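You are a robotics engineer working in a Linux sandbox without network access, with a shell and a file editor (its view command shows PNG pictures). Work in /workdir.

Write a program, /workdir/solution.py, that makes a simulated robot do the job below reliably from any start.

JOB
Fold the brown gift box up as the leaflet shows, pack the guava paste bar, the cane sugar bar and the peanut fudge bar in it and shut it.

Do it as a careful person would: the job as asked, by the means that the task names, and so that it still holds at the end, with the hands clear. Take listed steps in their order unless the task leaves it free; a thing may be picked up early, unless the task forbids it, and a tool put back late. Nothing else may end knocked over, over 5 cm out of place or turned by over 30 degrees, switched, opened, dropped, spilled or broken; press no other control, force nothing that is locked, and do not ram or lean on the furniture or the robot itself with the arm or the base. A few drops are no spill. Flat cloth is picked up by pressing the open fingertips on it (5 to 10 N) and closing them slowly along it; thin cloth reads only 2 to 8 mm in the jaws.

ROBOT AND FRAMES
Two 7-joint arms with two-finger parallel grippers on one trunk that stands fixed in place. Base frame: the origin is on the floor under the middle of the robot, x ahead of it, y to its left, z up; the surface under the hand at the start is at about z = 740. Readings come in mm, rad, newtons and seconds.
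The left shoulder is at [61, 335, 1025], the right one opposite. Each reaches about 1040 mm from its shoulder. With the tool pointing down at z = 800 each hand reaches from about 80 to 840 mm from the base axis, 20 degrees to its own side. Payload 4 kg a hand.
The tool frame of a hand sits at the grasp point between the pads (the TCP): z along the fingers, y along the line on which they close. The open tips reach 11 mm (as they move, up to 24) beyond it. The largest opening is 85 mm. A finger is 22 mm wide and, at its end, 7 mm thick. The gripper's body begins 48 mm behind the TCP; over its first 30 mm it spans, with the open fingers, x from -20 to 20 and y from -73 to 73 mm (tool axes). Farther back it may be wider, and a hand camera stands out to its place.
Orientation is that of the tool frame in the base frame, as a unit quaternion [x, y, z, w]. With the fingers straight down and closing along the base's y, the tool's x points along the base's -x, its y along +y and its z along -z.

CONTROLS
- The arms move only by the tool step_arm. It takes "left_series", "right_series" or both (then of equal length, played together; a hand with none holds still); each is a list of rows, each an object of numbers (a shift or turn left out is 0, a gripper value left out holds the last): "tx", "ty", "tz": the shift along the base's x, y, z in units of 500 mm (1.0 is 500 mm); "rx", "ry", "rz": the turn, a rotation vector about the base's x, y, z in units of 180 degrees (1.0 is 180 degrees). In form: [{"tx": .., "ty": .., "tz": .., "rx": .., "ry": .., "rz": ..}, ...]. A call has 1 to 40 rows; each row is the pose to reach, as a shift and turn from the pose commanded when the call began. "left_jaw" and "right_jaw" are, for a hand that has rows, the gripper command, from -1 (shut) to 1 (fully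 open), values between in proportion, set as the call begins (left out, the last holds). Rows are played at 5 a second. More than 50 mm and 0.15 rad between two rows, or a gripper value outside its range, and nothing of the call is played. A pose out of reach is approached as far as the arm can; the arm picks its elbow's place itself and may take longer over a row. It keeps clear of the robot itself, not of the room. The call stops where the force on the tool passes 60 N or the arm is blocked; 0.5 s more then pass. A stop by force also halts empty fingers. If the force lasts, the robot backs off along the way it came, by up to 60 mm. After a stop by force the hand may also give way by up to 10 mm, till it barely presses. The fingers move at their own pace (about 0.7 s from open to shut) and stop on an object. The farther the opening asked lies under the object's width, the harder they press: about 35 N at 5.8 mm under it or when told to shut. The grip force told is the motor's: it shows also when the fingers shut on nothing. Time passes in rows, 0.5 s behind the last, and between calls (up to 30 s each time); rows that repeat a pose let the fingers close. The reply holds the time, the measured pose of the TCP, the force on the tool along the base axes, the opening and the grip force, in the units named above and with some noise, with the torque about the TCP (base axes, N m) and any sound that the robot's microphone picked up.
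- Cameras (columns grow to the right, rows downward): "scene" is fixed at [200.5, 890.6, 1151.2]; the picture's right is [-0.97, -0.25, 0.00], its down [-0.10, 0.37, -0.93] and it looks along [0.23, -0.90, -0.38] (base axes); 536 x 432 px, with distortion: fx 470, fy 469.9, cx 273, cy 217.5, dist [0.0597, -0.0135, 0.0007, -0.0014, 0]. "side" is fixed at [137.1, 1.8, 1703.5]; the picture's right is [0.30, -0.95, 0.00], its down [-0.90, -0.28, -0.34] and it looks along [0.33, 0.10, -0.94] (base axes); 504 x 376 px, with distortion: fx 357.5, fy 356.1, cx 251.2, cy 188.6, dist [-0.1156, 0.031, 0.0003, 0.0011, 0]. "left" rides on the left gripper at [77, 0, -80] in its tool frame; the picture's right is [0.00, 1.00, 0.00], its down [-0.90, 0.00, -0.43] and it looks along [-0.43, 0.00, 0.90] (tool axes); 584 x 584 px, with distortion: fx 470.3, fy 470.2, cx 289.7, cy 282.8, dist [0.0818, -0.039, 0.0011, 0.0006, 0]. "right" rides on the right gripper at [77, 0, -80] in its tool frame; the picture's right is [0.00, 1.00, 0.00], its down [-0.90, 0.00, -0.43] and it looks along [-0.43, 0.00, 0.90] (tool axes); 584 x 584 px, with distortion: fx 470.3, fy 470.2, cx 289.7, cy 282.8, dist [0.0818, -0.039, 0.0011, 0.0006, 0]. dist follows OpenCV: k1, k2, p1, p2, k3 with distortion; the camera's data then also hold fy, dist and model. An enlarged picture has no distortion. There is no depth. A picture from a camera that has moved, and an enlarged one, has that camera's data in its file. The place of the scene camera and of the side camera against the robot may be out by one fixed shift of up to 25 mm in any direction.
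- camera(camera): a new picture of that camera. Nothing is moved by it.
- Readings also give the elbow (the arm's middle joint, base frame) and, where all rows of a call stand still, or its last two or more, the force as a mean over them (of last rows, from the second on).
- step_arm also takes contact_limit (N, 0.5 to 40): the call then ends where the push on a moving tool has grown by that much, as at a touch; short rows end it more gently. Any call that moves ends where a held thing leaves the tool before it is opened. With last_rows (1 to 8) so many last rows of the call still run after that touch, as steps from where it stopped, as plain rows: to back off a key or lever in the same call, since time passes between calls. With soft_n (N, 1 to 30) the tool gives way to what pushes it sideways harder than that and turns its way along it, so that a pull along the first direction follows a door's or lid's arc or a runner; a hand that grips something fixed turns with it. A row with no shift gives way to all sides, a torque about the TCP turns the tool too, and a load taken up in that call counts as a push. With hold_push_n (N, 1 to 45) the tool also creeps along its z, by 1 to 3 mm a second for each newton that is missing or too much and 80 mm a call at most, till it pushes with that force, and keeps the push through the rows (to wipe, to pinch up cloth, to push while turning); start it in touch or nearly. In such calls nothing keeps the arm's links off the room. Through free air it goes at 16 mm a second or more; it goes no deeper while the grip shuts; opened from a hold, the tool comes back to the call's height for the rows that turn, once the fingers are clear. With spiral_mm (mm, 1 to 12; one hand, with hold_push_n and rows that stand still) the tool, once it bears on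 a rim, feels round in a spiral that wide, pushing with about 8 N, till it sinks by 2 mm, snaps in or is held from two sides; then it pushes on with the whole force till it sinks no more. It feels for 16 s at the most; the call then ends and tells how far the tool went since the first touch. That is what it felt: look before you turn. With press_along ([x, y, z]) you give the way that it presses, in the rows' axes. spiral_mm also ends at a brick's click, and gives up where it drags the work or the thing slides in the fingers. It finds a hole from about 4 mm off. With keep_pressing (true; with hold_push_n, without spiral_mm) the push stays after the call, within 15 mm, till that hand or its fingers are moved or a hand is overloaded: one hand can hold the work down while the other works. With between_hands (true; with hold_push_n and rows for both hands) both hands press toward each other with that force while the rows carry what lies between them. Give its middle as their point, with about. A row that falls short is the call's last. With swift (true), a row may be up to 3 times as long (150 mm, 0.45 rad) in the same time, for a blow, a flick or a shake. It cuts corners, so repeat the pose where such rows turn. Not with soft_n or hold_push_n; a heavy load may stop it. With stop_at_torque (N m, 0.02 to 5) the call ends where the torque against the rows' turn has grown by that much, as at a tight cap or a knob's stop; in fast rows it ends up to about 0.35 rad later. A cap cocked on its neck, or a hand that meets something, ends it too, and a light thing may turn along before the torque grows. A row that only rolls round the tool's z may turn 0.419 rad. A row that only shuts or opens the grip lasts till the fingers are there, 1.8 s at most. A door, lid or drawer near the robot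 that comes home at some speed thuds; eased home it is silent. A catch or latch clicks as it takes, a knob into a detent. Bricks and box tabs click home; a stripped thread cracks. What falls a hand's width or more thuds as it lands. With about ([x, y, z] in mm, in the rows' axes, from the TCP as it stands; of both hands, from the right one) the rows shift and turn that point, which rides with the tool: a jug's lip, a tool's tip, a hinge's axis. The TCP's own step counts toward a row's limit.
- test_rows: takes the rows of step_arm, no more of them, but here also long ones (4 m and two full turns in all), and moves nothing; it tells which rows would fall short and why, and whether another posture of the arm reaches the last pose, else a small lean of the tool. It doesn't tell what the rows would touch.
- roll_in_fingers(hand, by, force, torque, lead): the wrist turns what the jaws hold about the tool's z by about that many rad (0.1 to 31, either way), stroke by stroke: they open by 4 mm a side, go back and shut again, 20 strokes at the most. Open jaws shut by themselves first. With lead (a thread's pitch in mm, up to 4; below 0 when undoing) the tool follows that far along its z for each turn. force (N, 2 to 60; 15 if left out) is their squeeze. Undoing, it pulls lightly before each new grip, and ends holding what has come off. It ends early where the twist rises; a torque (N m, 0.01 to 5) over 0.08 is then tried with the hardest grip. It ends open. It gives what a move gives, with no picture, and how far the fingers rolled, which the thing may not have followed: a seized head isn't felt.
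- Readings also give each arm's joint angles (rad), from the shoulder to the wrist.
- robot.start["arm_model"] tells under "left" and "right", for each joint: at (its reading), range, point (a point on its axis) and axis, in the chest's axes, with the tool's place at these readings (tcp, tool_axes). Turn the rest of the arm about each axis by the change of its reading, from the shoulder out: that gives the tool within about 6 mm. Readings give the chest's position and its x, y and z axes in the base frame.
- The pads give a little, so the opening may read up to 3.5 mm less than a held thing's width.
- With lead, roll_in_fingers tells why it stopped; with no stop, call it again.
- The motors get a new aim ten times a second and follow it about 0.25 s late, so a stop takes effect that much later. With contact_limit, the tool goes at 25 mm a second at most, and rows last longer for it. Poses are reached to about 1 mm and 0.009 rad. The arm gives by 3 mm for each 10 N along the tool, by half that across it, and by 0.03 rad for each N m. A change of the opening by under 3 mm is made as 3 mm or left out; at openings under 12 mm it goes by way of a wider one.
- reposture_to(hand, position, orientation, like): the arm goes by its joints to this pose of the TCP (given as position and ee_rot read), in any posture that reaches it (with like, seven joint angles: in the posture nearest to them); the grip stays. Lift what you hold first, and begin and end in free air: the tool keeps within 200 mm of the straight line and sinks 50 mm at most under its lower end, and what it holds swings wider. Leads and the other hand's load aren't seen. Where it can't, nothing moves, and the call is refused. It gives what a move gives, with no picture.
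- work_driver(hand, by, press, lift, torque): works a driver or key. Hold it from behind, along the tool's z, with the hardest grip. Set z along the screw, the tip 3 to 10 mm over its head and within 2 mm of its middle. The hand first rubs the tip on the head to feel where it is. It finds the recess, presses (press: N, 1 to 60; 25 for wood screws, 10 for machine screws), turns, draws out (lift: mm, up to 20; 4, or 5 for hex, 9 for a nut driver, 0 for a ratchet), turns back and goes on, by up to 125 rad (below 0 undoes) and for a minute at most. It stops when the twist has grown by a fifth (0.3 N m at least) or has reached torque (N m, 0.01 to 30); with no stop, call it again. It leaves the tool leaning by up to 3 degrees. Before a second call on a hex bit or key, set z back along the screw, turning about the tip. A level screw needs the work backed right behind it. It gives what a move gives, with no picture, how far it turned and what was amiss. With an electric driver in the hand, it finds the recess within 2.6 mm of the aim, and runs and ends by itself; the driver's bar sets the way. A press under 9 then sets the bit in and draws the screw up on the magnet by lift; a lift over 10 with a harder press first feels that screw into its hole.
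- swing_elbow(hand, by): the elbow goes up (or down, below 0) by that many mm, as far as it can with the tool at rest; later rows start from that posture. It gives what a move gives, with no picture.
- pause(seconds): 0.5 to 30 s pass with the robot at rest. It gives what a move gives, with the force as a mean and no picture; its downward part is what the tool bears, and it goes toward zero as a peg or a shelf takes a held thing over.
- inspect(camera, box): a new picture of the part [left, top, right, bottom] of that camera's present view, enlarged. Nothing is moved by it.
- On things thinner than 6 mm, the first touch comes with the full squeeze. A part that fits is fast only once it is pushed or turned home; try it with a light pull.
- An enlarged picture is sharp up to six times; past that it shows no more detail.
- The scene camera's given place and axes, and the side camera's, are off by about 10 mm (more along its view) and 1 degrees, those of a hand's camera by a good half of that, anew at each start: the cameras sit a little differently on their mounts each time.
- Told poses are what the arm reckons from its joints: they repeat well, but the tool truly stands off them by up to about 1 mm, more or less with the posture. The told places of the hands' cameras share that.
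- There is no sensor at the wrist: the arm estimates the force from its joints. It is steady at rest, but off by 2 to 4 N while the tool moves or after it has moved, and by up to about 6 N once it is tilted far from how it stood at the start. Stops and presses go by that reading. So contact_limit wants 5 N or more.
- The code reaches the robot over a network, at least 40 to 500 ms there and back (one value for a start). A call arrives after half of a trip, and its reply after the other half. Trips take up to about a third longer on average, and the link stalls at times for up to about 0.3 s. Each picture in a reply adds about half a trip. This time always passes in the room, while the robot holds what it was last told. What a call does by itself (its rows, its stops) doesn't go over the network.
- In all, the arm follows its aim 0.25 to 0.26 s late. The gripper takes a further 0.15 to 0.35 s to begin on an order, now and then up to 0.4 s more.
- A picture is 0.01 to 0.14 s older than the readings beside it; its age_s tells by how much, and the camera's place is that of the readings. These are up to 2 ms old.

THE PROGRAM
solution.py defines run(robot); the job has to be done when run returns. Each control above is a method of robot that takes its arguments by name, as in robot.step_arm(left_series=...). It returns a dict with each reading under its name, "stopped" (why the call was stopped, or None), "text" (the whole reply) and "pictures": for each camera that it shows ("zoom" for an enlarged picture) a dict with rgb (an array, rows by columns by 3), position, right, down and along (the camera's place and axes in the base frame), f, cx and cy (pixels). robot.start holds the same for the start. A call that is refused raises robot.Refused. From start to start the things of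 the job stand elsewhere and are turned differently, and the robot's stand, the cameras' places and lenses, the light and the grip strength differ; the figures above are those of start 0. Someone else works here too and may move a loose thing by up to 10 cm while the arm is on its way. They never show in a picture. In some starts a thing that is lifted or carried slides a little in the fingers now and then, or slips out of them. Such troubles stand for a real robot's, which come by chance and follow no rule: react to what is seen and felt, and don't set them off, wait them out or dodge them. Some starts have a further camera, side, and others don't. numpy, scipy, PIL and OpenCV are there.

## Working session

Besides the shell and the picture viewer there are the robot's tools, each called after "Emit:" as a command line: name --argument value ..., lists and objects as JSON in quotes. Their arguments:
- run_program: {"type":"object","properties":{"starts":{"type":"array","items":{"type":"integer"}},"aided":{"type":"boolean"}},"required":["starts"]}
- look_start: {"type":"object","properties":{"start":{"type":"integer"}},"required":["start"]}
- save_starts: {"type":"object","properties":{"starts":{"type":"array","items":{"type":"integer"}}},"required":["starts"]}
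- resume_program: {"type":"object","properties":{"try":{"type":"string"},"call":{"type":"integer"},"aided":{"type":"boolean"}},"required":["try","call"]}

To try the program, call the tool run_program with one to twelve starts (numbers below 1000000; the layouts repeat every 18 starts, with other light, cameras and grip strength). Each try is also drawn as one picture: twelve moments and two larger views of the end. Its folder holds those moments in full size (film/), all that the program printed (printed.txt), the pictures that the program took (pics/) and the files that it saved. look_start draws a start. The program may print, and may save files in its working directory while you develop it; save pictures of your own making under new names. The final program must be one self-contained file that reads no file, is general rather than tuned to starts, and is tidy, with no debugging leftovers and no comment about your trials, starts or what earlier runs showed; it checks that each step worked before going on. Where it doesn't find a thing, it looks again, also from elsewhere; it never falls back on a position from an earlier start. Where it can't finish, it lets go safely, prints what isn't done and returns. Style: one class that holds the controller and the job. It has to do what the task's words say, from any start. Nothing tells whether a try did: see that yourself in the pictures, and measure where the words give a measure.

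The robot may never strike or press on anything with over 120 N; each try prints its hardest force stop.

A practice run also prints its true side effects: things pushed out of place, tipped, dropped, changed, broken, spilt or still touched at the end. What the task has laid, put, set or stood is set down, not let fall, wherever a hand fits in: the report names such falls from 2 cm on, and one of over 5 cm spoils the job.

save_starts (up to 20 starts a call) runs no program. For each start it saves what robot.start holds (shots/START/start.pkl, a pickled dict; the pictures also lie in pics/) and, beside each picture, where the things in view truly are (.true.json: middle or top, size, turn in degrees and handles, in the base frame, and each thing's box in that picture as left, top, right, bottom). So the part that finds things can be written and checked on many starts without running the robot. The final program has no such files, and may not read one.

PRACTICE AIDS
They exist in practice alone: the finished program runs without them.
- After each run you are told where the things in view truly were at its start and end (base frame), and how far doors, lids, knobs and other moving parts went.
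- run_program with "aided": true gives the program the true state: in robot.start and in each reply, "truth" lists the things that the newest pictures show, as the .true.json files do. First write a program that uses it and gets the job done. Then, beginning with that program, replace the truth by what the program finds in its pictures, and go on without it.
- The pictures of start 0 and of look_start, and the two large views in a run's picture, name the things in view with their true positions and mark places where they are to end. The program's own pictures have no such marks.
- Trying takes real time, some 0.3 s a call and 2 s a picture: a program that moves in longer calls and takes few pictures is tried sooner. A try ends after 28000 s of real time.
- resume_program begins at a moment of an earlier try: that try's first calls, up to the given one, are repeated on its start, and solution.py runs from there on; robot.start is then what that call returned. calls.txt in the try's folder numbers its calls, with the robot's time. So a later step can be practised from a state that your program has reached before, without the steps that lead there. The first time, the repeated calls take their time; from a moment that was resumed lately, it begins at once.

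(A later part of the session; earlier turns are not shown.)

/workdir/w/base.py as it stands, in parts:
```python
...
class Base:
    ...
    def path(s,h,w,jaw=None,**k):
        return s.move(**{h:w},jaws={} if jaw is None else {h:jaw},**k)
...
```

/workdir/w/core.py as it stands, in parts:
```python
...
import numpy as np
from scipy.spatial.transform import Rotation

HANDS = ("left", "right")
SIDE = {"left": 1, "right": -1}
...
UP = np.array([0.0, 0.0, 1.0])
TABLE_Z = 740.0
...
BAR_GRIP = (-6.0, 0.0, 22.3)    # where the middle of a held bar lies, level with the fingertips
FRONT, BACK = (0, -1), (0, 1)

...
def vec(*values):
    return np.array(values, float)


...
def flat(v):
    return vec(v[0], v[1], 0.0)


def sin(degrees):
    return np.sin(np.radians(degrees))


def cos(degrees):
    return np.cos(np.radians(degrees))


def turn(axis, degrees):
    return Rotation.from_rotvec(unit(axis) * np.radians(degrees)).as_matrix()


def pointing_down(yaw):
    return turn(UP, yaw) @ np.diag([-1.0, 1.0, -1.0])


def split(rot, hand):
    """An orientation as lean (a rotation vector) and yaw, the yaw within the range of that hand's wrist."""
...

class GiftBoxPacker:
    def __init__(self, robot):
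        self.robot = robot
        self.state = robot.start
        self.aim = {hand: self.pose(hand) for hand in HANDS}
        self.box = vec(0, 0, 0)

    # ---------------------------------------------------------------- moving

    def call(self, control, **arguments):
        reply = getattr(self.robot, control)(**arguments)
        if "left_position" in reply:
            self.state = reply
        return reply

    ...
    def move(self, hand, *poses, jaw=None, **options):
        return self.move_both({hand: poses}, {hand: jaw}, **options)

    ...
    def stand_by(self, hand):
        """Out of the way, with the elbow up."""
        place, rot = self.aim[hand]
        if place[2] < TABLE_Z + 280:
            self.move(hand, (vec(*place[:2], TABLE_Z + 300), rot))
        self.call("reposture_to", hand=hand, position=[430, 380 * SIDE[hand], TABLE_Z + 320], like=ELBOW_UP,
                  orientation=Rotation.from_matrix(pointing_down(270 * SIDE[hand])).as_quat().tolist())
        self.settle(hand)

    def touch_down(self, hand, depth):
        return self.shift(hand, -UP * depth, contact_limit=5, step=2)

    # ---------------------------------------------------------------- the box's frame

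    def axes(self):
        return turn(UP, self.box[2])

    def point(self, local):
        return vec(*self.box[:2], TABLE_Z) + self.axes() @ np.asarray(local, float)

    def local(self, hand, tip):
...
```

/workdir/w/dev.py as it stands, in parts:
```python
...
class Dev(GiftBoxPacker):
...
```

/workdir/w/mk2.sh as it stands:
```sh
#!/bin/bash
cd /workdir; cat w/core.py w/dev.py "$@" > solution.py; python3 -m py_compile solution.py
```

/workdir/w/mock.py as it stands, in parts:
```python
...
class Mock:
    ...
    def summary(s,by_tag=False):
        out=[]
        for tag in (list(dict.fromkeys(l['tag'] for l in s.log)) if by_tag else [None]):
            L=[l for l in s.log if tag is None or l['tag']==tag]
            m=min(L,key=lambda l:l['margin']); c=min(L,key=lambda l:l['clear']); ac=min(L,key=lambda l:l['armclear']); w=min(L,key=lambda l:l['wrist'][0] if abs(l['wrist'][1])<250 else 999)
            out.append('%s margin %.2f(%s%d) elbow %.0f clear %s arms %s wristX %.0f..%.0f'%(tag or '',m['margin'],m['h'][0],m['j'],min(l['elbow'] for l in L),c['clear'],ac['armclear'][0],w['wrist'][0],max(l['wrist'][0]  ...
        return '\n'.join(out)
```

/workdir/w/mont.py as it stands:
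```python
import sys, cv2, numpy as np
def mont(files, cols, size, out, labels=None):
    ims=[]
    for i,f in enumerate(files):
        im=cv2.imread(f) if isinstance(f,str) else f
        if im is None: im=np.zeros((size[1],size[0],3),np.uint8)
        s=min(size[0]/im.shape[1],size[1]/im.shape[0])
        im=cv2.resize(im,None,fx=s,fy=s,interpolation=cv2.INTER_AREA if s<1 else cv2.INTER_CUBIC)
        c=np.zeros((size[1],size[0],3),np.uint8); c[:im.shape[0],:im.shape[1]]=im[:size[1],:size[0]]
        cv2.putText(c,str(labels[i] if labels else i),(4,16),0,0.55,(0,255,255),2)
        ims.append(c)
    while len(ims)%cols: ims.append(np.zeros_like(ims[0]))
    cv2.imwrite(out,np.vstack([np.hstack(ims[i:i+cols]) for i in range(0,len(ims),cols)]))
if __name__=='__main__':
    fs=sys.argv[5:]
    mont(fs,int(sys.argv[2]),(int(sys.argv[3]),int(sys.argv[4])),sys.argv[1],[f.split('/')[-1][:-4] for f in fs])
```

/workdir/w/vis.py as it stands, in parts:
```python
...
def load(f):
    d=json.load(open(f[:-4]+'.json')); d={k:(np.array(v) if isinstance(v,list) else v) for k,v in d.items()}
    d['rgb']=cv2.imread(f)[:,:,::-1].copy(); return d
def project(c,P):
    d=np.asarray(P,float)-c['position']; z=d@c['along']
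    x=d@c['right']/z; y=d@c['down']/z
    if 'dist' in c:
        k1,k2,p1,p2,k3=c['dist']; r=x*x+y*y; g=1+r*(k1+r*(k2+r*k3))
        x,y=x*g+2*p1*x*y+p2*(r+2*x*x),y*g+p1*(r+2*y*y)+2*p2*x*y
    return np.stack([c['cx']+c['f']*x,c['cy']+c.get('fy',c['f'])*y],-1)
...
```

```bash
cd /workdir; python3 - <<'E'
import sys; sys.path.insert(0,'w')
from mont import mont
import json
mont([f'shots/{i}/pics/000_scene.png' for i in range(900,918)],6,(320,258),'/tmp/a.png',list(range(900,918)))
mont([f'shots/{i}/pics/000_right.png' for i in range(900,918)],6,(280,280),'/tmp/b.png',list(range(900,918)))
import pickle,glob
for i in range(900,918):
    o=[]
    for j in (i,i%18):
        T={}
        for f in glob.glob(f'shots/{j}/pics/*.true.json'):
            for t in json.load(open(f))['things']: T[t['name']]=t
        b=T['brown gift box']; s=pickle.load(open(f'shots/{j}/start.pkl','rb'))
        o.append((b['centre'],b['yaw'],b['size'],len(s['pictures']),s['chest position'][2],s['pictures']['right']['rgb'].shape[:2],round(s['pictures']['right']['f'])))
    print(i,*o[0],'|',*o[1][:2],*o[1][3:])
E
```

```text
900 [356.0, 31.0, 741.0] -54.0 [181.0, 112.0, 2.0] 4 1024.8 (584, 584) 470 | [356.0, 31.0, 741.0] -54.0 4 1024.8 (584, 584) 470
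901 [408.0, 7.0, 741.0] -119.0 [181.0, 112.0, 2.0] 4 1024.7 (584, 584) 470 | [408.0, 7.0, 741.0] -119.0 4 1024.8 (584, 584) 470
902 [367.0, 73.0, 741.0] -81.0 [181.0, 112.0, 2.0] 4 1024.9 (584, 584) 470 | [367.0, 73.0, 741.0] -81.0 4 1024.7 (584, 584) 470
903 [433.0, 9.0, 741.0] -140.0 [181.0, 112.0, 2.0] 4 1024.9 (584, 584) 470 | [433.0, 9.0, 741.0] -140.0 4 1024.9 (584, 584) 470
904 [469.0, 84.0, 741.0] -84.0 [181.0, 112.0, 2.0] 4 1024.7 (584, 584) 470 | [469.0, 84.0, 741.0] -84.0 4 1024.8 (584, 584) 470
905 [488.0, 0.0, 741.0] -43.0 [181.0, 112.0, 2.0] 4 1024.9 (584, 584) 470 | [488.0, 0.0, 741.0] -43.0 4 1024.6 (584, 584) 470
906 [399.0, -31.0, 741.0] -52.0 [181.0, 112.0, 2.0] 4 1024.8 (584, 584) 470 | [399.0, -31.0, 741.0] -52.0 4 1024.8 (584, 584) 470
907 [435.0, 217.0, 741.0] -72.0 [181.0, 112.0, 2.0] 4 1024.8 (584, 584) 470 | [435.0, 217.0, 741.0] -72.0 4 1024.8 (584, 584) 470
908 [449.0, 46.0, 741.0] -91.0 [181.0, 112.0, 2.0] 4 1024.7 (584, 584) 470 | [449.0, 46.0, 741.0] -91.0 4 1024.8 (584, 584) 470
909 [655.0, 85.0, 741.0] 132.0 [181.0, 112.0, 2.0] 4 1024.8 (584, 584) 470 | [655.0, 85.0, 741.0] 132.0 4 1024.5 (584, 584) 470
910 [503.0, 64.0, 741.0] -152.0 [181.0, 112.0, 2.0] 4 1024.7 (584, 584) 470 | [503.0, 64.0, 741.0] -152.0 4 1024.8 (584, 584) 470
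911 [566.0, -19.0, 741.0] -15.0 [181.0, 112.0, 2.0] 4 1024.8 (584, 584) 470 | [566.0, -19.0, 741.0] -15.0 4 1024.9 (584, 584) 470
912 [348.0, 34.0, 741.0] -86.0 [181.0, 112.0, 2.0] 4 1024.9 (584, 584) 470 | [348.0, 34.0, 741.0] -86.0 4 1024.9 (584, 584) 470
913 [445.0, 6.0, 741.0] -111.0 [181.0, 112.0, 2.0] 4 1024.9 (584, 584) 470 | [445.0, 6.0, 741.0] -111.0 4 1024.6 (584, 584) 470
914 [444.0, 67.0, 741.0] -75.0 [181.0, 112.0, 2.0] 4 1024.9 (584, 584) 470 | [444.0, 67.0, 741.0] -75.0 4 1024.7 (584, 584) 470
915 [447.0, -100.0, 741.0] -122.0 [181.0, 112.0, 2.0] 4 1024.8 (584, 584) 470 | [447.0, -100.0, 741.0] -122.0 4 1025.0 (584, 584) 470
916 [513.0, -184.0, 741.0] -135.0 [181.0, 112.0, 2.0] 4 1024.6 (584, 584) 470 | [513.0, -184.0, 741.0] -135.0 4 1024.8 (584, 584) 470
917 [440.0, 17.0, 741.0] -51.0 [181.0, 112.0, 2.0] 4 1024.8 (584, 584) 470 | [440.0, 18.0, 741.0] -51.0 4 1024.8 (584, 584) 470
```

View /tmp/a.png

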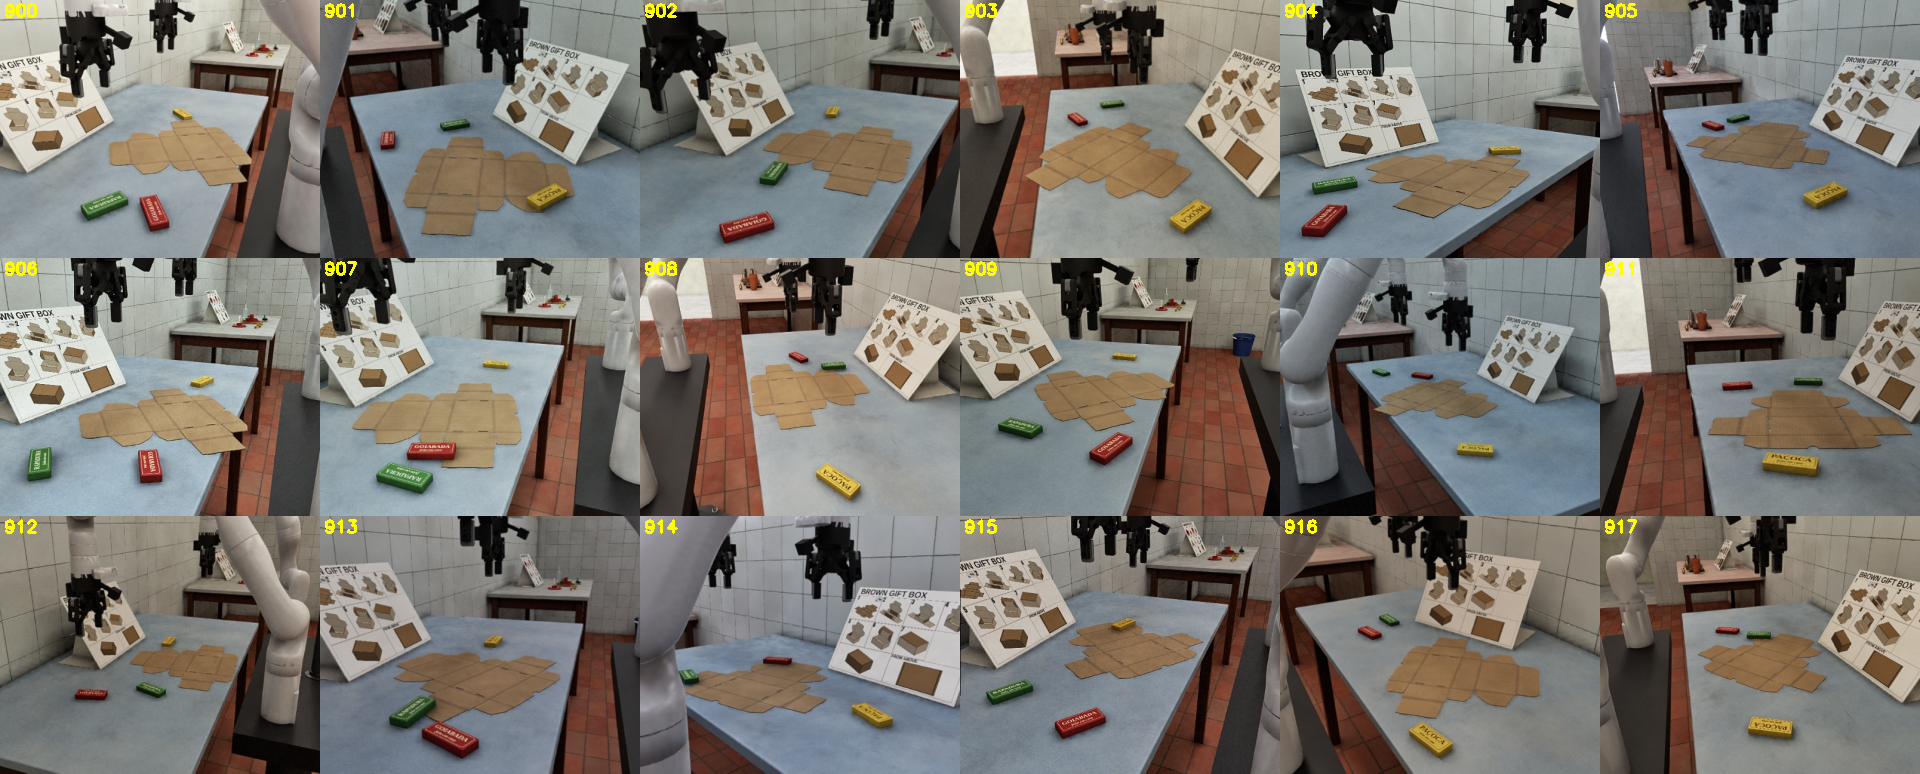

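View /tmp/b.png

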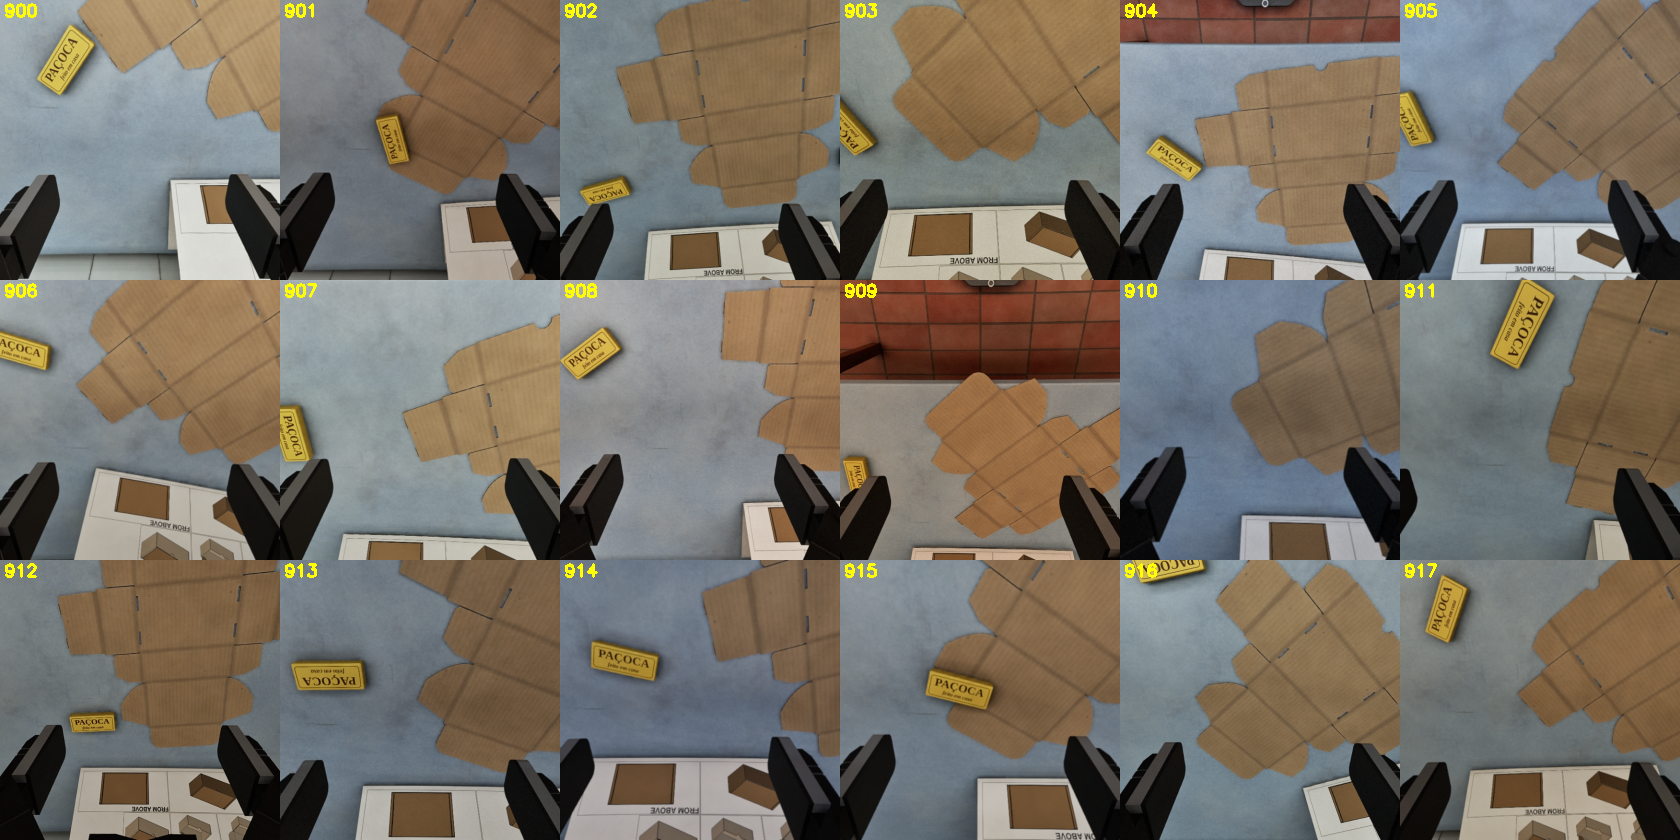

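```bash
cd /workdir; cat > w/c1.py <<'E'
import sys,glob,json,pickle; sys.path.insert(0,'w')
from vis import *
rows={}
def chroma(rgb):
    L=np.log(cv2.GaussianBlur(rgb.astype(np.float32),(0,0),1.0)+4)
    return np.dstack([L[...,0]-L[...,2],L[...,1]-(L[...,0]+L[...,2])/2,L.mean(2)])
for i in [*range(18),*range(900,918)]:
    s=pickle.load(open(f'shots/{i}/start.pkl','rb')); T={}
    for f in glob.glob(f'shots/{i}/pics/*.true.json'):
        for t in json.load(open(f))['things']: T[t['name']]=t
    for h in ('left','right'):
        c=s['pictures'][h]; C=chroma(c['rgb'])
        def samp(P):
            uv=project(c,P); ok=(uv>3).all(1)&(uv<580).all(1); uv=uv[ok].astype(int); v=C[uv[:,1],uv[:,0]]; return v[v[:,2]>3.3]
        def on(t,hx,hy,z):
            a=np.radians(t['yaw']); R=np.array([[np.cos(a),-np.sin(a)],[np.sin(a),np.cos(a)]]); p=np.random.uniform(-1,1,(500,2))*(hx,hy)
            return np.c_[p@R.T+t['centre'][:2],np.full(500,z)]
        v=C[::4,::4].reshape(-1,3); v=v[v[:,2]>3.9]; ref=np.median(v[v[:,0]<np.percentile(v[:,0],40)],0)
        rows.setdefault('ref',[]).append(ref)
        k=v[np.abs(v[:,0]-ref[0])<0.2]; rows.setdefault('tabspread',[]).append(k.std(0))
        for n,t in T.items():
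            if n=='brown gift box': x=samp(on(t,130,100,742))
            elif 'bar' in n: x=samp(on(t,42,15,757))
            else: continue
            if len(x)>150: rows.setdefault(n,[]).append(np.median(x,0)-ref)
for n,r in rows.items():
    r=np.array(r); print(n,len(r),'min',r.min(0).round(2),'med',np.median(r,0).round(2),'max',r.max(0).round(2))
print({k:v for k,v in c.items() if k!='rgb'})
E
python3 w/c1.py; python3 w/mont.py /tmp/m.png 3 584 584 shots/901/pics/000_left.png shots/909/pics/000_left.png shots/907/pics/000_left.png
```

```text
ref 72 min [-0.33 -0.04  4.65] med [-0.13  0.02  4.87] max [0.13 0.05 5.34]
tabspread 72 min [0.02 0.   0.09] med [0.04 0.01 0.15] max [0.1  0.02 0.22]
cane sugar bar 31 min [ 0.25  0.33 -0.69] med [ 0.32  0.41 -0.51] max [ 0.37  0.55 -0.34]
brown gift box 44 min [ 0.61  0.03 -0.28] med [ 0.69  0.04 -0.19] max [ 0.74  0.05 -0.09]
peanut fudge bar 34 min [ 0.04  0.01 -0.22] med [ 1.19  0.36 -0.13] max [1.38 0.39 0.08]
guava paste bar 29 min [ 0.71 -0.49 -0.83] med [ 1.17 -0.4  -0.57] max [ 1.44  0.03 -0.11]
{'position': array([ 360.1, -144.1, 1158.6]), 'right': array([ 4.e-04,  1.e+00, -5.e-04]), 'down': array([ 9.027e-01, -1.000e-04,  4.302e-01]), 'along': array([ 4.302e-01, -5.000e-04, -9.027e-01]), 'f': 470.3, 'cx': 289.7, 'cy': 282.8, 'fy': 470.2, 'dist': array([ 0.0818, -0.039 ,  0.0011,  0.0006,  0.    ]), 'model': 'radial', 'age_s': 0.099}
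```

View /tmp/m.png

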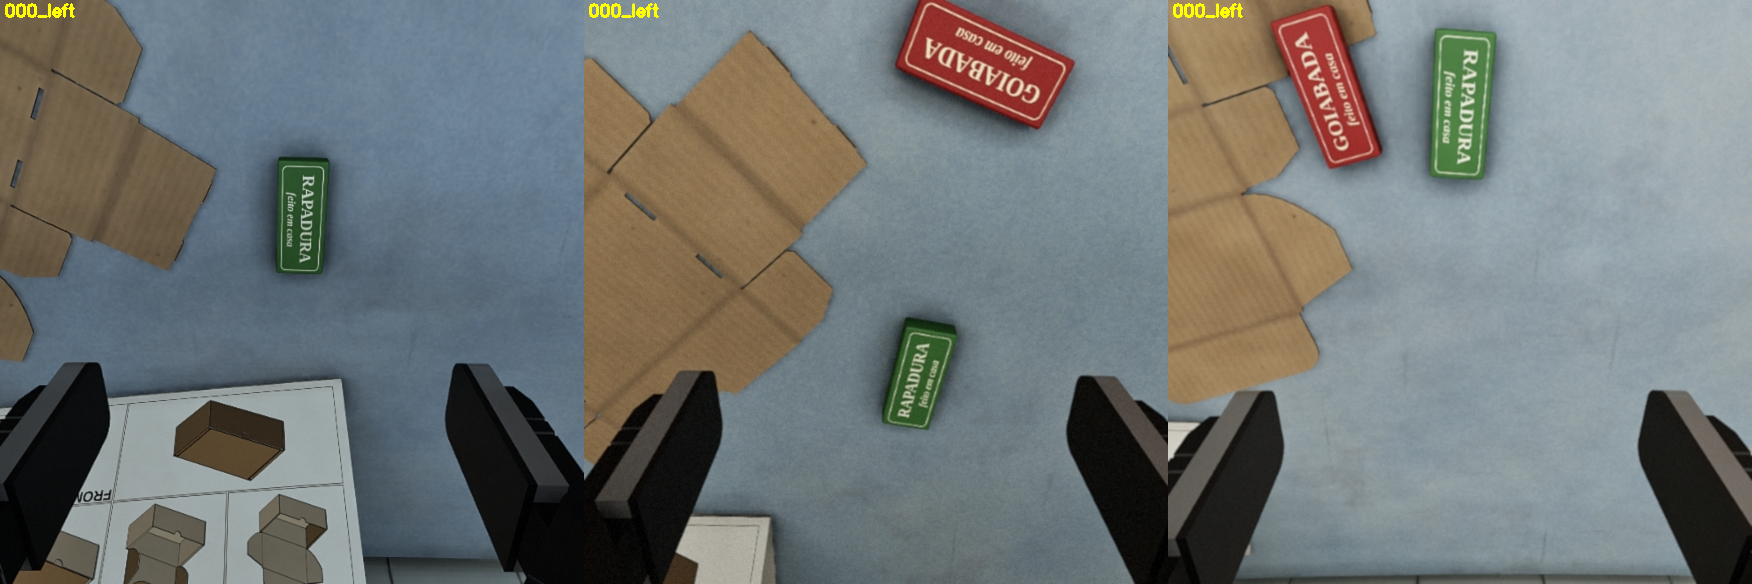

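```bash
cd /workdir; cp w/core.py w/core_v1.py; python3 - <<'E'
s=open('w/core.py').read()
head,rest=s.split("class GiftBoxPacker:")
vision='''# -------------------------------------------------------------------- shapes


def mirrored(half):
    return [*half, *[(-x, y) for x, y in half[::-1]]]


def blank_panels():
    """name: (the panel it hangs on, a point of its crease, the way it sticks out, its outline), on the flat blank."""
    ear = [(88.5, 57.6), (137, 57.6), (140, 60.7), (140, 103), (116, 117), (88.5, 118.5)]
    wing = [(82.3, 122.5), (115, 140), (130, 160), (138, 172), (138, 206), (82.3, 225.5)]
    tuck = [(77.5, 230), (77.5, 266.5), (74.6, 277.5), (66.5, 285.6), (55.5, 288.5)]
    panels = {
        "base": (None, (0, 0), BACK, mirrored([(91, -56), (91, 56)])),
        "front wall": ("base", (0, -56), FRONT, mirrored([(88.5, -56), (88.5, -119.3), (10.5, -119.3), (6, -110.5)])),
        "back wall": ("base", (0, 56), BACK, mirrored([(88.5, 56), (88.5, 120)])),
        "lid": ("back wall", (0, 120), BACK, mirrored([(82.3, 120), (82.3, 230)])),
        "tuck": ("lid", (0, 230), BACK, mirrored(tuck)),
    }
    for hand in HANDS:
        for name, parent, outline in (
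                ("outer wall", "base", [(91, -57), (154.7, -57), (154.7, 57), (91, 57)]),
                ("wall top", hand + " outer wall", [(154.7, -56), (159.7, -56), (159.7, 56), (154.7, 56)]),
                ("inner wall", hand + " wall top", [(159.7, -53.8), (222, -51), (222, 51), (159.7, 53.8)]),
                ("front ear", "front wall", [(x, -y) for x, y in ear]),
                ("back ear", "back wall", ear),
                ("wing", "lid", wing)):
            outline = [(-SIDE[hand] * x, y) for x, y in outline]
            panels[hand + " " + name] = (parent, outline[0], (-SIDE[hand], 0), outline)
    return panels


PANELS = blank_panels()


def card_faces(bends):
    """Both faces of every panel, in the box's frame, for the given bends of the creases."""
    frames, faces = {None: (np.eye(3), UP)}, []
    for name, (parent, crease, out, outline) in PANELS.items():
        rot, origin = frames[parent]
        bend = turn(np.cross(flat(out), UP), bends.get(name, 0))
        frames[name] = rot, origin = rot @ bend, origin + rot @ (flat(crease) - bend @ flat(crease))
        faces += [np.c_[outline, np.full(len(outline), z)] @ rot.T + origin for z in (-0.8, 0.8)]
    return faces


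def bar_faces():
    ring = vec((-1, -1), (1, -1), (1, 1), (-1, 1)) * BAR_SIZE[:2] / 2
    low, high = np.c_[ring, np.zeros(4)], np.c_[ring, np.full(4, BAR_SIZE[2])]
    return [high] + [vec(low[i - 1], low[i], high[i], high[i - 1]) for i in range(4)]


def placed(points, place):
    """Points of a thing's own frame when it stands on the table at (x, y, heading)."""
    return points @ turn(UP, place[2]).T + (place[0], place[1], TABLE_Z)


# -------------------------------------------------------------------- pictures


def ramp(values, low, high):
    return np.clip((values - low) / (high - low), 0, 1)


def read_picture(picture):
    """A picture without distortion, its colours told relative to the table's, which is the coolest thing in sight."""
    lens = vec((picture["f"], 0, picture["cx"]), (0, picture.get("fy", picture["f"]), picture["cy"]), (0, 0, 1))
    rgb = cv2.undistort(np.asarray(picture["rgb"], np.float32), lens, vec(*picture.get("dist", np.zeros(5))))
    red, green, blue = np.log(cv2.GaussianBlur(rgb, (0, 0), 0.7) + 4).transpose(2, 0, 1)
    tints = np.stack([red - blue, green - (red + blue) / 2, (red + green + blue) / 3])
    bright = tints[:, tints[2] > np.percentile(tints[2], 70) - 0.7]
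    table = np.median(bright[:, bright[0] < np.percentile(bright[0], 8) + 0.15], axis=1)
    warm, green, light = tints - table[:, None, None]
    lit = ramp(light, -1.6, -1.3)
    return {"lens": lens, "eye": vec(*picture["position"]),
            "axes": np.column_stack([picture["right"], picture["down"], picture["along"]]),
            "warm": warm, "green": green, "light": light,
            "card": lit * (2 * ramp(warm, 0.1, 0.65) - 1) * ramp(abs(green - 0.04), 0.19, 0.13)}


def project(view, points, mount):
    """Pixels of points; `mount` is the camera's shift (mm) and turn (degrees) from its told place."""
    seen = ((points - view["eye"]) @ view["axes"] - mount[:3]) @ Rotation.from_rotvec(mount[3:], degrees=True).as_matrix()
    seen[..., 2] = np.maximum(seen[..., 2], 10)
    return (seen @ view["lens"].T)[..., :2] / seen[..., 2:]


def sample(image, pixels):
    return map_coordinates(image, [pixels[..., 1], pixels[..., 0]], order=1)


def silhouette(shape, faces):
    mask = np.zeros(shape, np.float32)
    for face in faces:
        cv2.fillPoly(mask, [np.round(face * 16).astype(np.int32)], 1, shift=4)
    return mask


def match_outline(evidence, faces, reach):
    """Follow the rim of the faces' silhouette and look across it for the rim in the picture.
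    `evidence` is 1 on the thing, -1 beside it and 0 where that is not known. Gives for each match the two corners
    it lies between, its share of the way, the rim's normal and the offset, and the number of places looked at."""
    corners = np.vstack(faces)
    ends = np.cumsum([len(face) for face in faces])
    following = np.arange(1, ends[-1] + 1)
    following[ends - 1] = np.r_[0, ends[:-1]]
    sides = corners[following] - corners
    lengths = np.linalg.norm(sides, axis=1) + 1e-6
    counts = np.minimum(lengths / 4, 200).astype(int)
    first = np.repeat(np.arange(len(corners)), counts)
    share = np.concatenate([(np.arange(count) + 0.5) / count for count in counts])
    spots = corners[first] + sides[first] * share[:, None]
    normals = sides[first, ::-1] * (1, -1) / lengths[first, None]
    mask = silhouette(evidence.shape, faces)
    inward = sample(mask, spots - 2 * normals) - sample(mask, spots + 2 * normals)
    rim = (abs(inward) > 0.95) & (abs(sample(evidence, spots - 4 * normals) * sample(evidence, spots + 4 * normals)) > 0.1)
    first, share, spots, normals = first[rim], share[rim], spots[rim], normals[rim] * np.sign(inward[rim, None])
    steps = np.arange(-reach - 4, reach + 5)
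    across = sliding_window_view(sample(evidence, spots[:, None] + normals[:, None] * steps[:, None]), 9, axis=1)
    clarity = np.minimum(across[..., :4].mean(axis=2), -across[..., 5:].mean(axis=2))
    best = np.argmax(clarity - abs(steps[4:-4]) * 0.2 / reach, axis=1)
    each = np.arange(len(best))
    offsets = best - reach + across[each, best, 2:7].sum(axis=1) / 2
    clear = clarity[each, best] > 0.4
    return first[clear], following[first[clear]], share[clear, None], normals[clear], offsets[clear], len(clear)


def fit_outline(evidences, draw, start, spread, reaches=(24, 24, 12, 12, 6, 6, 3, 3)):
    """Adjust values till the faces that `draw` gives for each picture lie on the outlines seen.
    Gives the values, their uncertainties and the share of the outline that fits."""
    values, spread = vec(*start), vec(*spread)
    for reach in reaches:
        drawn = draw(values)
        nudged = [draw(values + step) for step in np.eye(len(values)) * 0.05]
        slopes, offsets, tried = [], [], 0
        for i, evidence in enumerate(evidences):
            first, second, share, normals, found, count = match_outline(evidence, drawn[i], reach)
            motion = np.stack([np.vstack(other[i]) - np.vstack(drawn[i]) for other in nudged]) / 0.05
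            slopes.append(((motion[:, first] * (1 - share) + motion[:, second] * share) * normals).sum(axis=2).T)
            offsets.append(found)
            tried += count
        slopes, offsets, change = np.vstack(slopes), np.concatenate(offsets), np.zeros(len(values))
        for _ in range(4):
            weights = 0.25 / (1 + ((offsets - slopes @ change) / (reach / 3)) ** 2) ** 2
            certainty = slopes.T * weights @ slopes + np.diag(spread ** -2)
            change = np.linalg.solve(certainty, slopes.T * weights @ offsets + (start - values) / spread ** 2)
        values = values + change
    return values, np.sqrt(np.diag(np.linalg.inv(certainty))), np.sum(abs(offsets) < 2) / max(tried, 40)


'''
head=head.replace("from scipy.spatial","from numpy.lib.stride_tricks import sliding_window_view\nfrom scipy.ndimage import map_coordinates\nfrom scipy.spatial").replace("FRONT, BACK =","BAR_SIZE = np.array([95.0, 40.0, 17.0])\nFRONT, BACK =")
open('w/core.py','w').write(head+vision+"class GiftBoxPacker:"+rest)
E
cat > w/c2.py <<'E'
import sys,glob,json,pickle,time; sys.path.insert(0,'w')
from core import *
from mont import mont
ims=[]
for i in range(900,918):
    s=pickle.load(open(f'shots/{i}/start.pkl','rb')); T={}
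    for f in glob.glob(f'shots/{i}/pics/*.true.json'):
        for t in json.load(open(f))['things']: T[t['name']]=t
    b=T['brown gift box']; true=vec(*b['centre'][:2],b['yaw'])
    t0=time.time(); v=read_picture(s['pictures']['right']); F=card_faces({})
    def draw(x): return [[project(v,placed(f,true),x) for f in F]]
    x,sd,q=fit_outline([v['card']],draw,np.zeros(6),[5,5,5,.6,.6,.6])
    print(i,x.round(2),sd.round(2),round(q,2),'%.1fs'%(time.time()-t0))
    im=cv2.cvtColor(((v['card']+1)*110).astype(np.uint8),cv2.COLOR_GRAY2BGR)
    for f in draw(x)[0][1::2]: cv2.polylines(im,[np.round(f*16).astype(np.int32)],True,(0,0,255),1,cv2.LINE_AA,4)
    ims.append(im)
mont([ims[k] for k in (2,4,9,12,15,16)],3,(584,584),'/tmp/m.png')
E
python3 w/c2.py
```

```text
900 [ 0.65  4.39 -1.06 -0.13 -0.11 -0.17] [2.16 2.51 1.1  0.41 0.31 0.14] 0.86 0.3s
901 [ 1.63  2.56 -2.72  0.13 -0.18  0.09] [1.74 2.17 0.72 0.26 0.22 0.1 ] 0.83 0.3s
902 [ 4.12 -9.99 -1.26  0.05 -0.64  0.51] [1.43 1.31 0.48 0.16 0.17 0.07] 0.88 0.4s
903 [-1.78  1.99  8.59  0.09  0.09  0.14] [1.71 1.96 0.39 0.29 0.23 0.09] 0.86 0.2s
904 [-0.98 -2.55 -4.78 -0.13 -0.29  0.64] [1.43 1.16 0.81 0.15 0.17 0.07] 0.93 0.2s
905 [  2.09  -0.21 -11.07  -0.28   0.45  -0.35] [1.7  1.95 0.76 0.24 0.21 0.08] 0.93 0.2s
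906 [-0.63  0.02  0.49  0.28 -0.36 -0.92] [1.82 2.89 0.75 0.37 0.23 0.1 ] 0.91 0.2s
907 [-1.63  2.46  3.94  0.04  0.24  0.06] [1.9  1.52 0.9  0.23 0.29 0.12] 0.94 0.3s
908 [  0.63   2.61 -14.23   0.58  -0.06   0.31] [2.55 2.09 1.11 0.28 0.34 0.16] 0.86 0.2s
909 [ 1.43 -7.44  2.72 -0.56 -0.05  0.36] [1.26 1.13 0.82 0.13 0.14 0.07] 0.9 0.2s
910 [-5.13  5.74 -4.06 -0.4   0.45 -0.14] [1.44 1.58 0.56 0.24 0.22 0.11] 0.87 0.2s
911 [ 9.89  4.56 13.69  0.64 -0.34  0.28] [2.12 2.16 1.48 0.32 0.35 0.16] 0.93 0.2s
912 [  0.43   5.03 -10.2   -0.14  -0.62   0.31] [1.67 1.3  0.52 0.15 0.19 0.08] 0.87 0.3s
913 [ 0.23 -3.5   5.77 -0.11  0.46 -0.26] [1.49 1.74 0.64 0.27 0.24 0.12] 0.89 0.2s
914 [ 8.53  5.66  4.47 -0.32  0.46 -0.03] [2.21 1.98 1.02 0.32 0.33 0.16] 0.85 0.2s
915 [-0.52  5.02  2.81 -0.03 -0.09 -0.78] [1.46 2.33 0.77 0.34 0.23 0.11] 0.77 0.2s
916 [-3.41  2.02 -1.88  0.39  0.26 -0.75] [1.01 1.01 0.32 0.12 0.13 0.07] 0.89 0.2s
917 [ 0.42 -4.47  4.57  1.02 -0.05  0.09] [2.07 2.62 1.03 0.33 0.26 0.1 ] 0.94 0.2s
```

View /tmp/m.png

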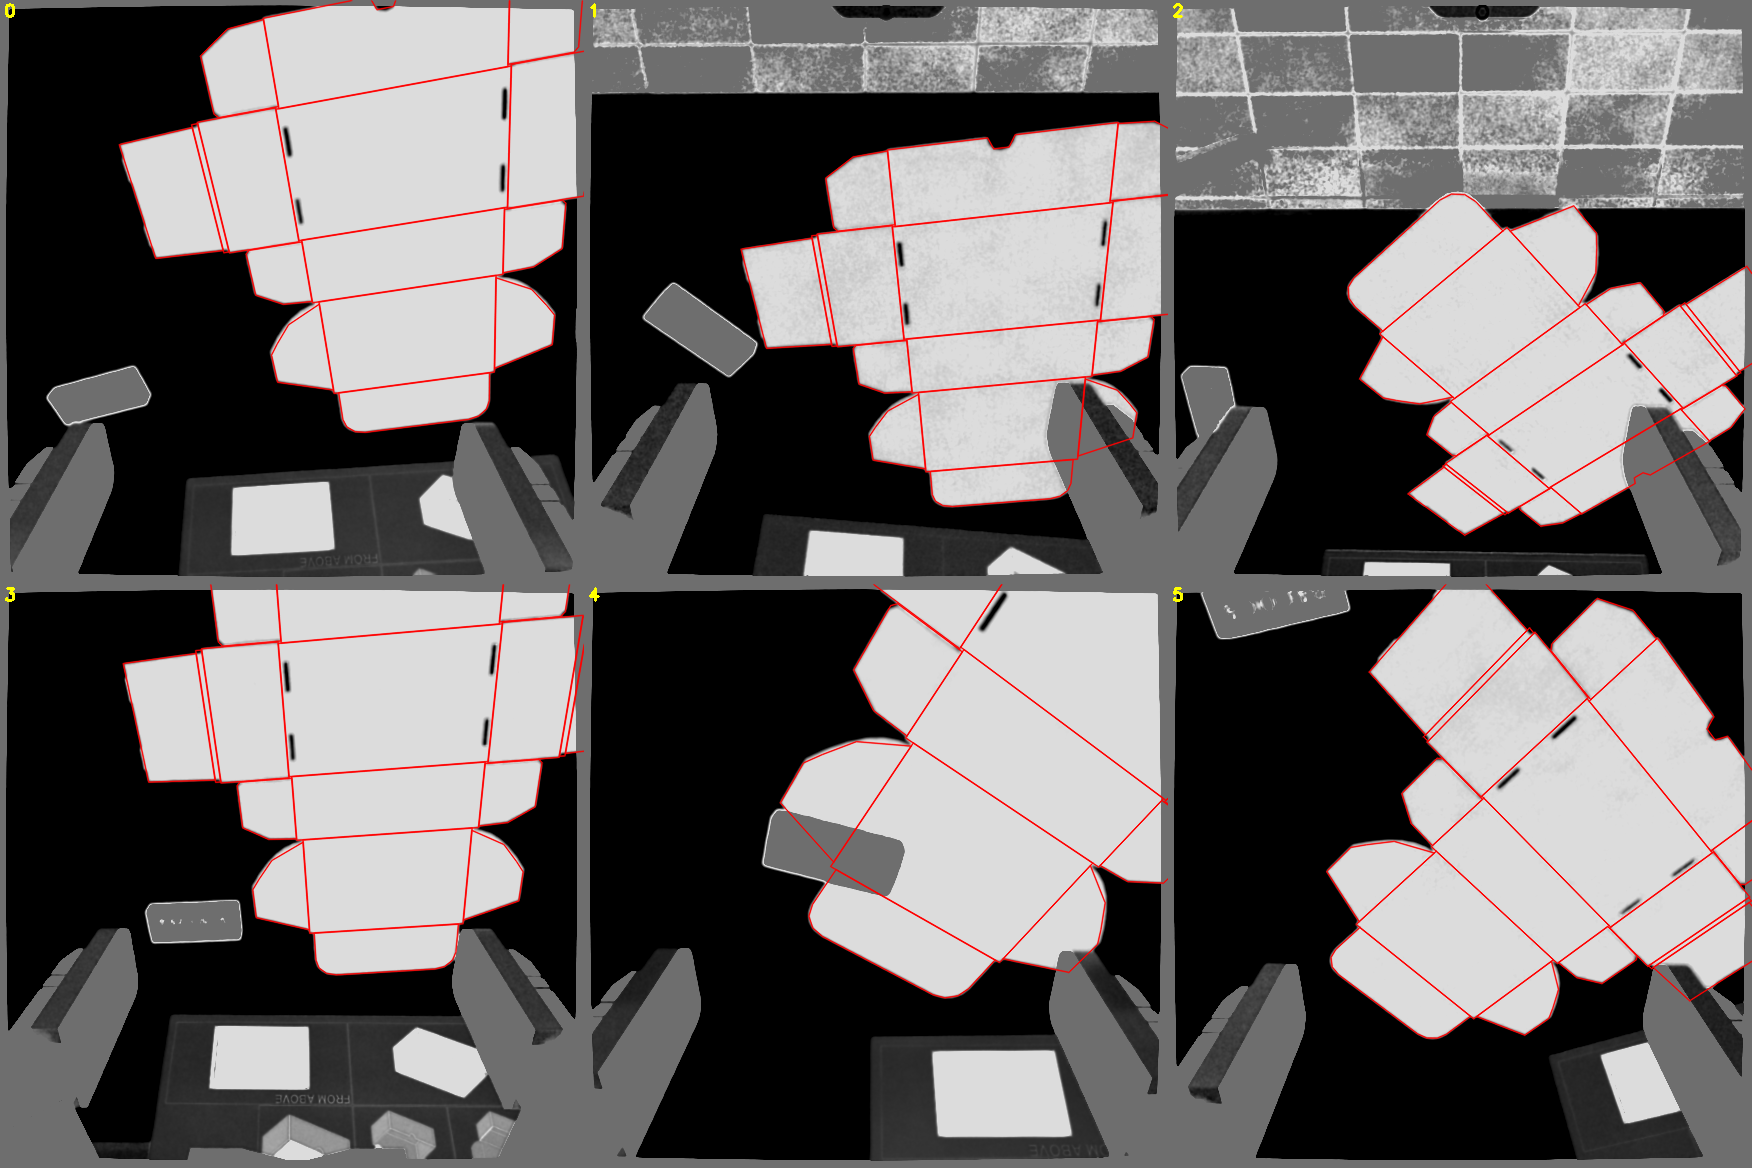

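```bash
cd /workdir; python3 - <<'E'
s=open('w/core.py').read()
s=s.replace('ramp(abs(green - 0.04), 0.19, 0.13)','ramp(abs(green - 0.05), 0.15, 0.1)')
s=s.replace("""        self.box = vec(0, 0, 0)
""","""        self.mount = {hand: np.zeros(6) for hand in HANDS}
        self.box = vec(0, 0, 0)
        self.bends = dict.fromkeys(PANELS, 0.0)
""")
new='''    # ---------------------------------------------------------------- looking

    def snap(self, hand):
        return dict(read_picture(self.call("camera", camera=hand)["pictures"][hand]), hand=hand)

    def look_at(self, hand, spot, yaw, height):
        """A picture with a spot of the table in its middle, the hand that high over the table."""
        rot = pointing_down(yaw * SIDE[hand])
        self.move(hand, (vec(*spot[:2], TABLE_Z + height) + rot[:, 0] * (0.42 * (height + 80) - 77), rot), jaw=85, rest=2)
        return self.snap(hand)

    def pixels(self, view, points):
        return project(view, points, self.mount[view["hand"]])

    def search(self, views, around, reach, sweep):
        """The place of the box, within `reach` mm and `sweep` degrees, that puts most of it on card-coloured pixels."""
        points = np.vstack([0.85 * face + 0.15 * face.mean(axis=0) for face in card_faces(self.bends)[::2]])
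        for step, swing in ((20, 10), (5, 2.5)):
            line = np.arange(-reach, reach + 1, step)
            shifts = np.stack(np.meshgrid(line, line, [0]), axis=-1).reshape(-1, 1, 3)
            headings = around[2] + np.arange(-sweep, sweep + 1, swing)
            scores = [sum(sample(view["card"], self.pixels(view, placed(points, (*around[:2], heading)) + shifts)).sum(axis=1)
                          for view in views) for heading in headings]
            best, shift = np.unravel_index(np.argmax(scores), np.shape(scores))
            around, reach, sweep = vec(*around[:2] + shifts[shift, 0, :2], headings[best]), 20, 10
        return around

    def calibrate(self, views):
        """Find how each camera sits on its hand, together with the flat blank's place."""
        faces = card_faces({})

        def draw(values):
            mounts = dict(zip(HANDS, values[3:].reshape(2, 6)))
            return [[project(view, placed(face, values), mounts[view["hand"]]) for face in faces] for view in views]

        values, doubt, share = fit_outline([view["card"] for view in views], draw, np.r_[self.box, np.zeros(12)],
                                           [30, 30, 5] + [8, 8, 10, 1, 1, 1] * 2, (30, 30, 24, 24, 12, 12, 6, 6, 3, 3))
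        self.box, self.mount = values[:3], dict(zip(HANDS, values[3:].reshape(2, 6)))
        print("calib", values.round(2).tolist(), doubt.round(2).tolist(), share)
        return share > 0.7

    def survey(self):
        views = []
        for hand in HANDS:
            self.stand_by(hand)
            views += [self.look_at(hand, (x, 270 * SIDE[hand]), 270, height) for x, height in ((400, 400), (620, 340))]
            self.stand_by(hand)
        self.box = self.search(views, vec(520, 0, -90), 320, 180)
        print("coarse", self.box)
        middle = self.point((0, 50, 0))
        for hand in HANDS:
            views += [self.look_at(hand, middle, yaw, height) for yaw, height in ((270, 280), (90, 320), (10, 260))]
            self.stand_by(hand)
        self.calibrate(views)

'''
s=s.replace("    # ---------------------------------------------------------------- the box's frame",new+"    # ---------------------------------------------------------------- the box's frame")
open('w/core.py','w').write(s)
E
cat > w/g1.py <<'E'
def run(robot):
    s=Dev(robot)
    try:
        s.survey(); b=s.T['brown gift box']; print('true',b['centre'],b['yaw'],'t',s.state['time'])
    except Trouble as e: print('TROUBLE',s.n,e)
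E
cat > w/t5.py <<'E'
import sys; sys.path.insert(0,'w')
from core import *; from mock import *
class P(GiftBoxPacker):
    def mark(s,*a): pass
    def snap(s,h): return None
    def search(s,*a): return s.true
    def calibrate(s,v): pass
for b in ((356,31,-54),(435,217,-72),(655,85,132),(513,-184,-135),(566,-19,-15),(700,-100,-90)):
    m=Mock(); p=P(m); p.true=vec(*b); p.survey(); print(m.summary())
E
python3 w/t5.py; w/mk2.sh w/g1.py
```

```text
coarse [356.  31. -54.]
 margin 0.29(r6) elbow 1309 clear (147, 'grip', 'cam') arms 224 wristX 332..620
coarse [435. 217. -72.]
 margin -43.60(r4) elbow 614 clear (134, 'grip', 'cam') arms 189 wristX -320..620
coarse [655.  85. 132.]
 margin -106.49(r4) elbow 616 clear (204, 'wrist', 'upper') arms 204 wristX 1..620
coarse [ 513. -184. -135.]
 margin -324.46(l1) elbow 605 clear (16, 'wrist', 'upper') arms 16 wristX -115..620
coarse [566. -19. -15.]
 margin -18.67(r4) elbow 618 clear (276, 'cam', 'grip') arms 289 wristX 119..620
coarse [ 700. -100.  -90.]
 margin -377.86(l1) elbow 777 clear (304, 'grip', 'cam') arms 380 wristX 156..702
```

```bash
cd /workdir; python3 - <<'E'
s=open('w/core.py').read()
s=s.replace('''        """A picture with a spot of the table in its middle, the hand that high over the table."""
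        rot = pointing_down(yaw * SIDE[hand])
        self.move(hand, (vec(*spot[:2], TABLE_Z + height) + rot[:, 0] * (0.42 * (height + 80) - 77), rot), jaw=85, rest=2)
''','''        """A picture with a spot of the table as near its middle as the arm's reach allows."""
        rot = pointing_down(yaw * SIDE[hand])
        shoulder = vec(61, 335 * SIDE[hand], TABLE_Z + height)
        out = flat(spot + flat(rot[:, 0])[:len(spot)] * (0.42 * (height + 80) - 77)) - flat(shoulder)
        farthest = np.sqrt(685 ** 2 - (height + 25) ** 2)
        self.move(hand, (shoulder + out * min(1, farthest / np.linalg.norm(out)), rot), jaw=85, rest=2)
''').replace("out = flat(spot + flat(rot[:, 0])[:len(spot)] * (0.42 * (height + 80) - 77)) - flat(shoulder)","out = flat(spot) + rot[:, 0] * (0.42 * (height + 80) - 77) - flat(shoulder)")
s=s.replace("((270, 280), (90, 320), (10, 260))","((270, 220), (160, 300), (45, 260))")
open('w/core.py','w').write(s)
E
python3 w/t5.py; w/mk2.sh w/g1.py
```

```text
coarse [356.  31. -54.]
 margin 0.39(r6) elbow 1321 clear (198, 'grip', 'cam') arms 267 wristX 350..620
coarse [435. 217. -72.]
 margin 0.26(r6) elbow 1276 clear (128, 'grip', 'cam') arms 181 wristX 386..620
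coarse [655.  85. 132.]
 margin 0.27(r6) elbow 1281 clear (256, 'grip', 'cam') arms 330 wristX 519..620
coarse [ 513. -184. -135.]
 margin 0.26(l6) elbow 1277 clear (150, 'cam', 'grip') arms 213 wristX 430..626
coarse [566. -19. -15.]
 margin 0.27(r6) elbow 1278 clear (249, 'grip', 'cam') arms 322 wristX 513..620
coarse [ 700. -100.  -90.]
 margin 0.27(l6) elbow 1281 clear (290, 'cam', 'grip') arms 365 wristX 525..679
```

```bash
cd /workdir; sed -i 's/position=\[430, 380 \* SIDE/position=[430, 420 * SIDE/' w/core.py; w/mk2.sh w/g1.py
```

```text
(no output)
```

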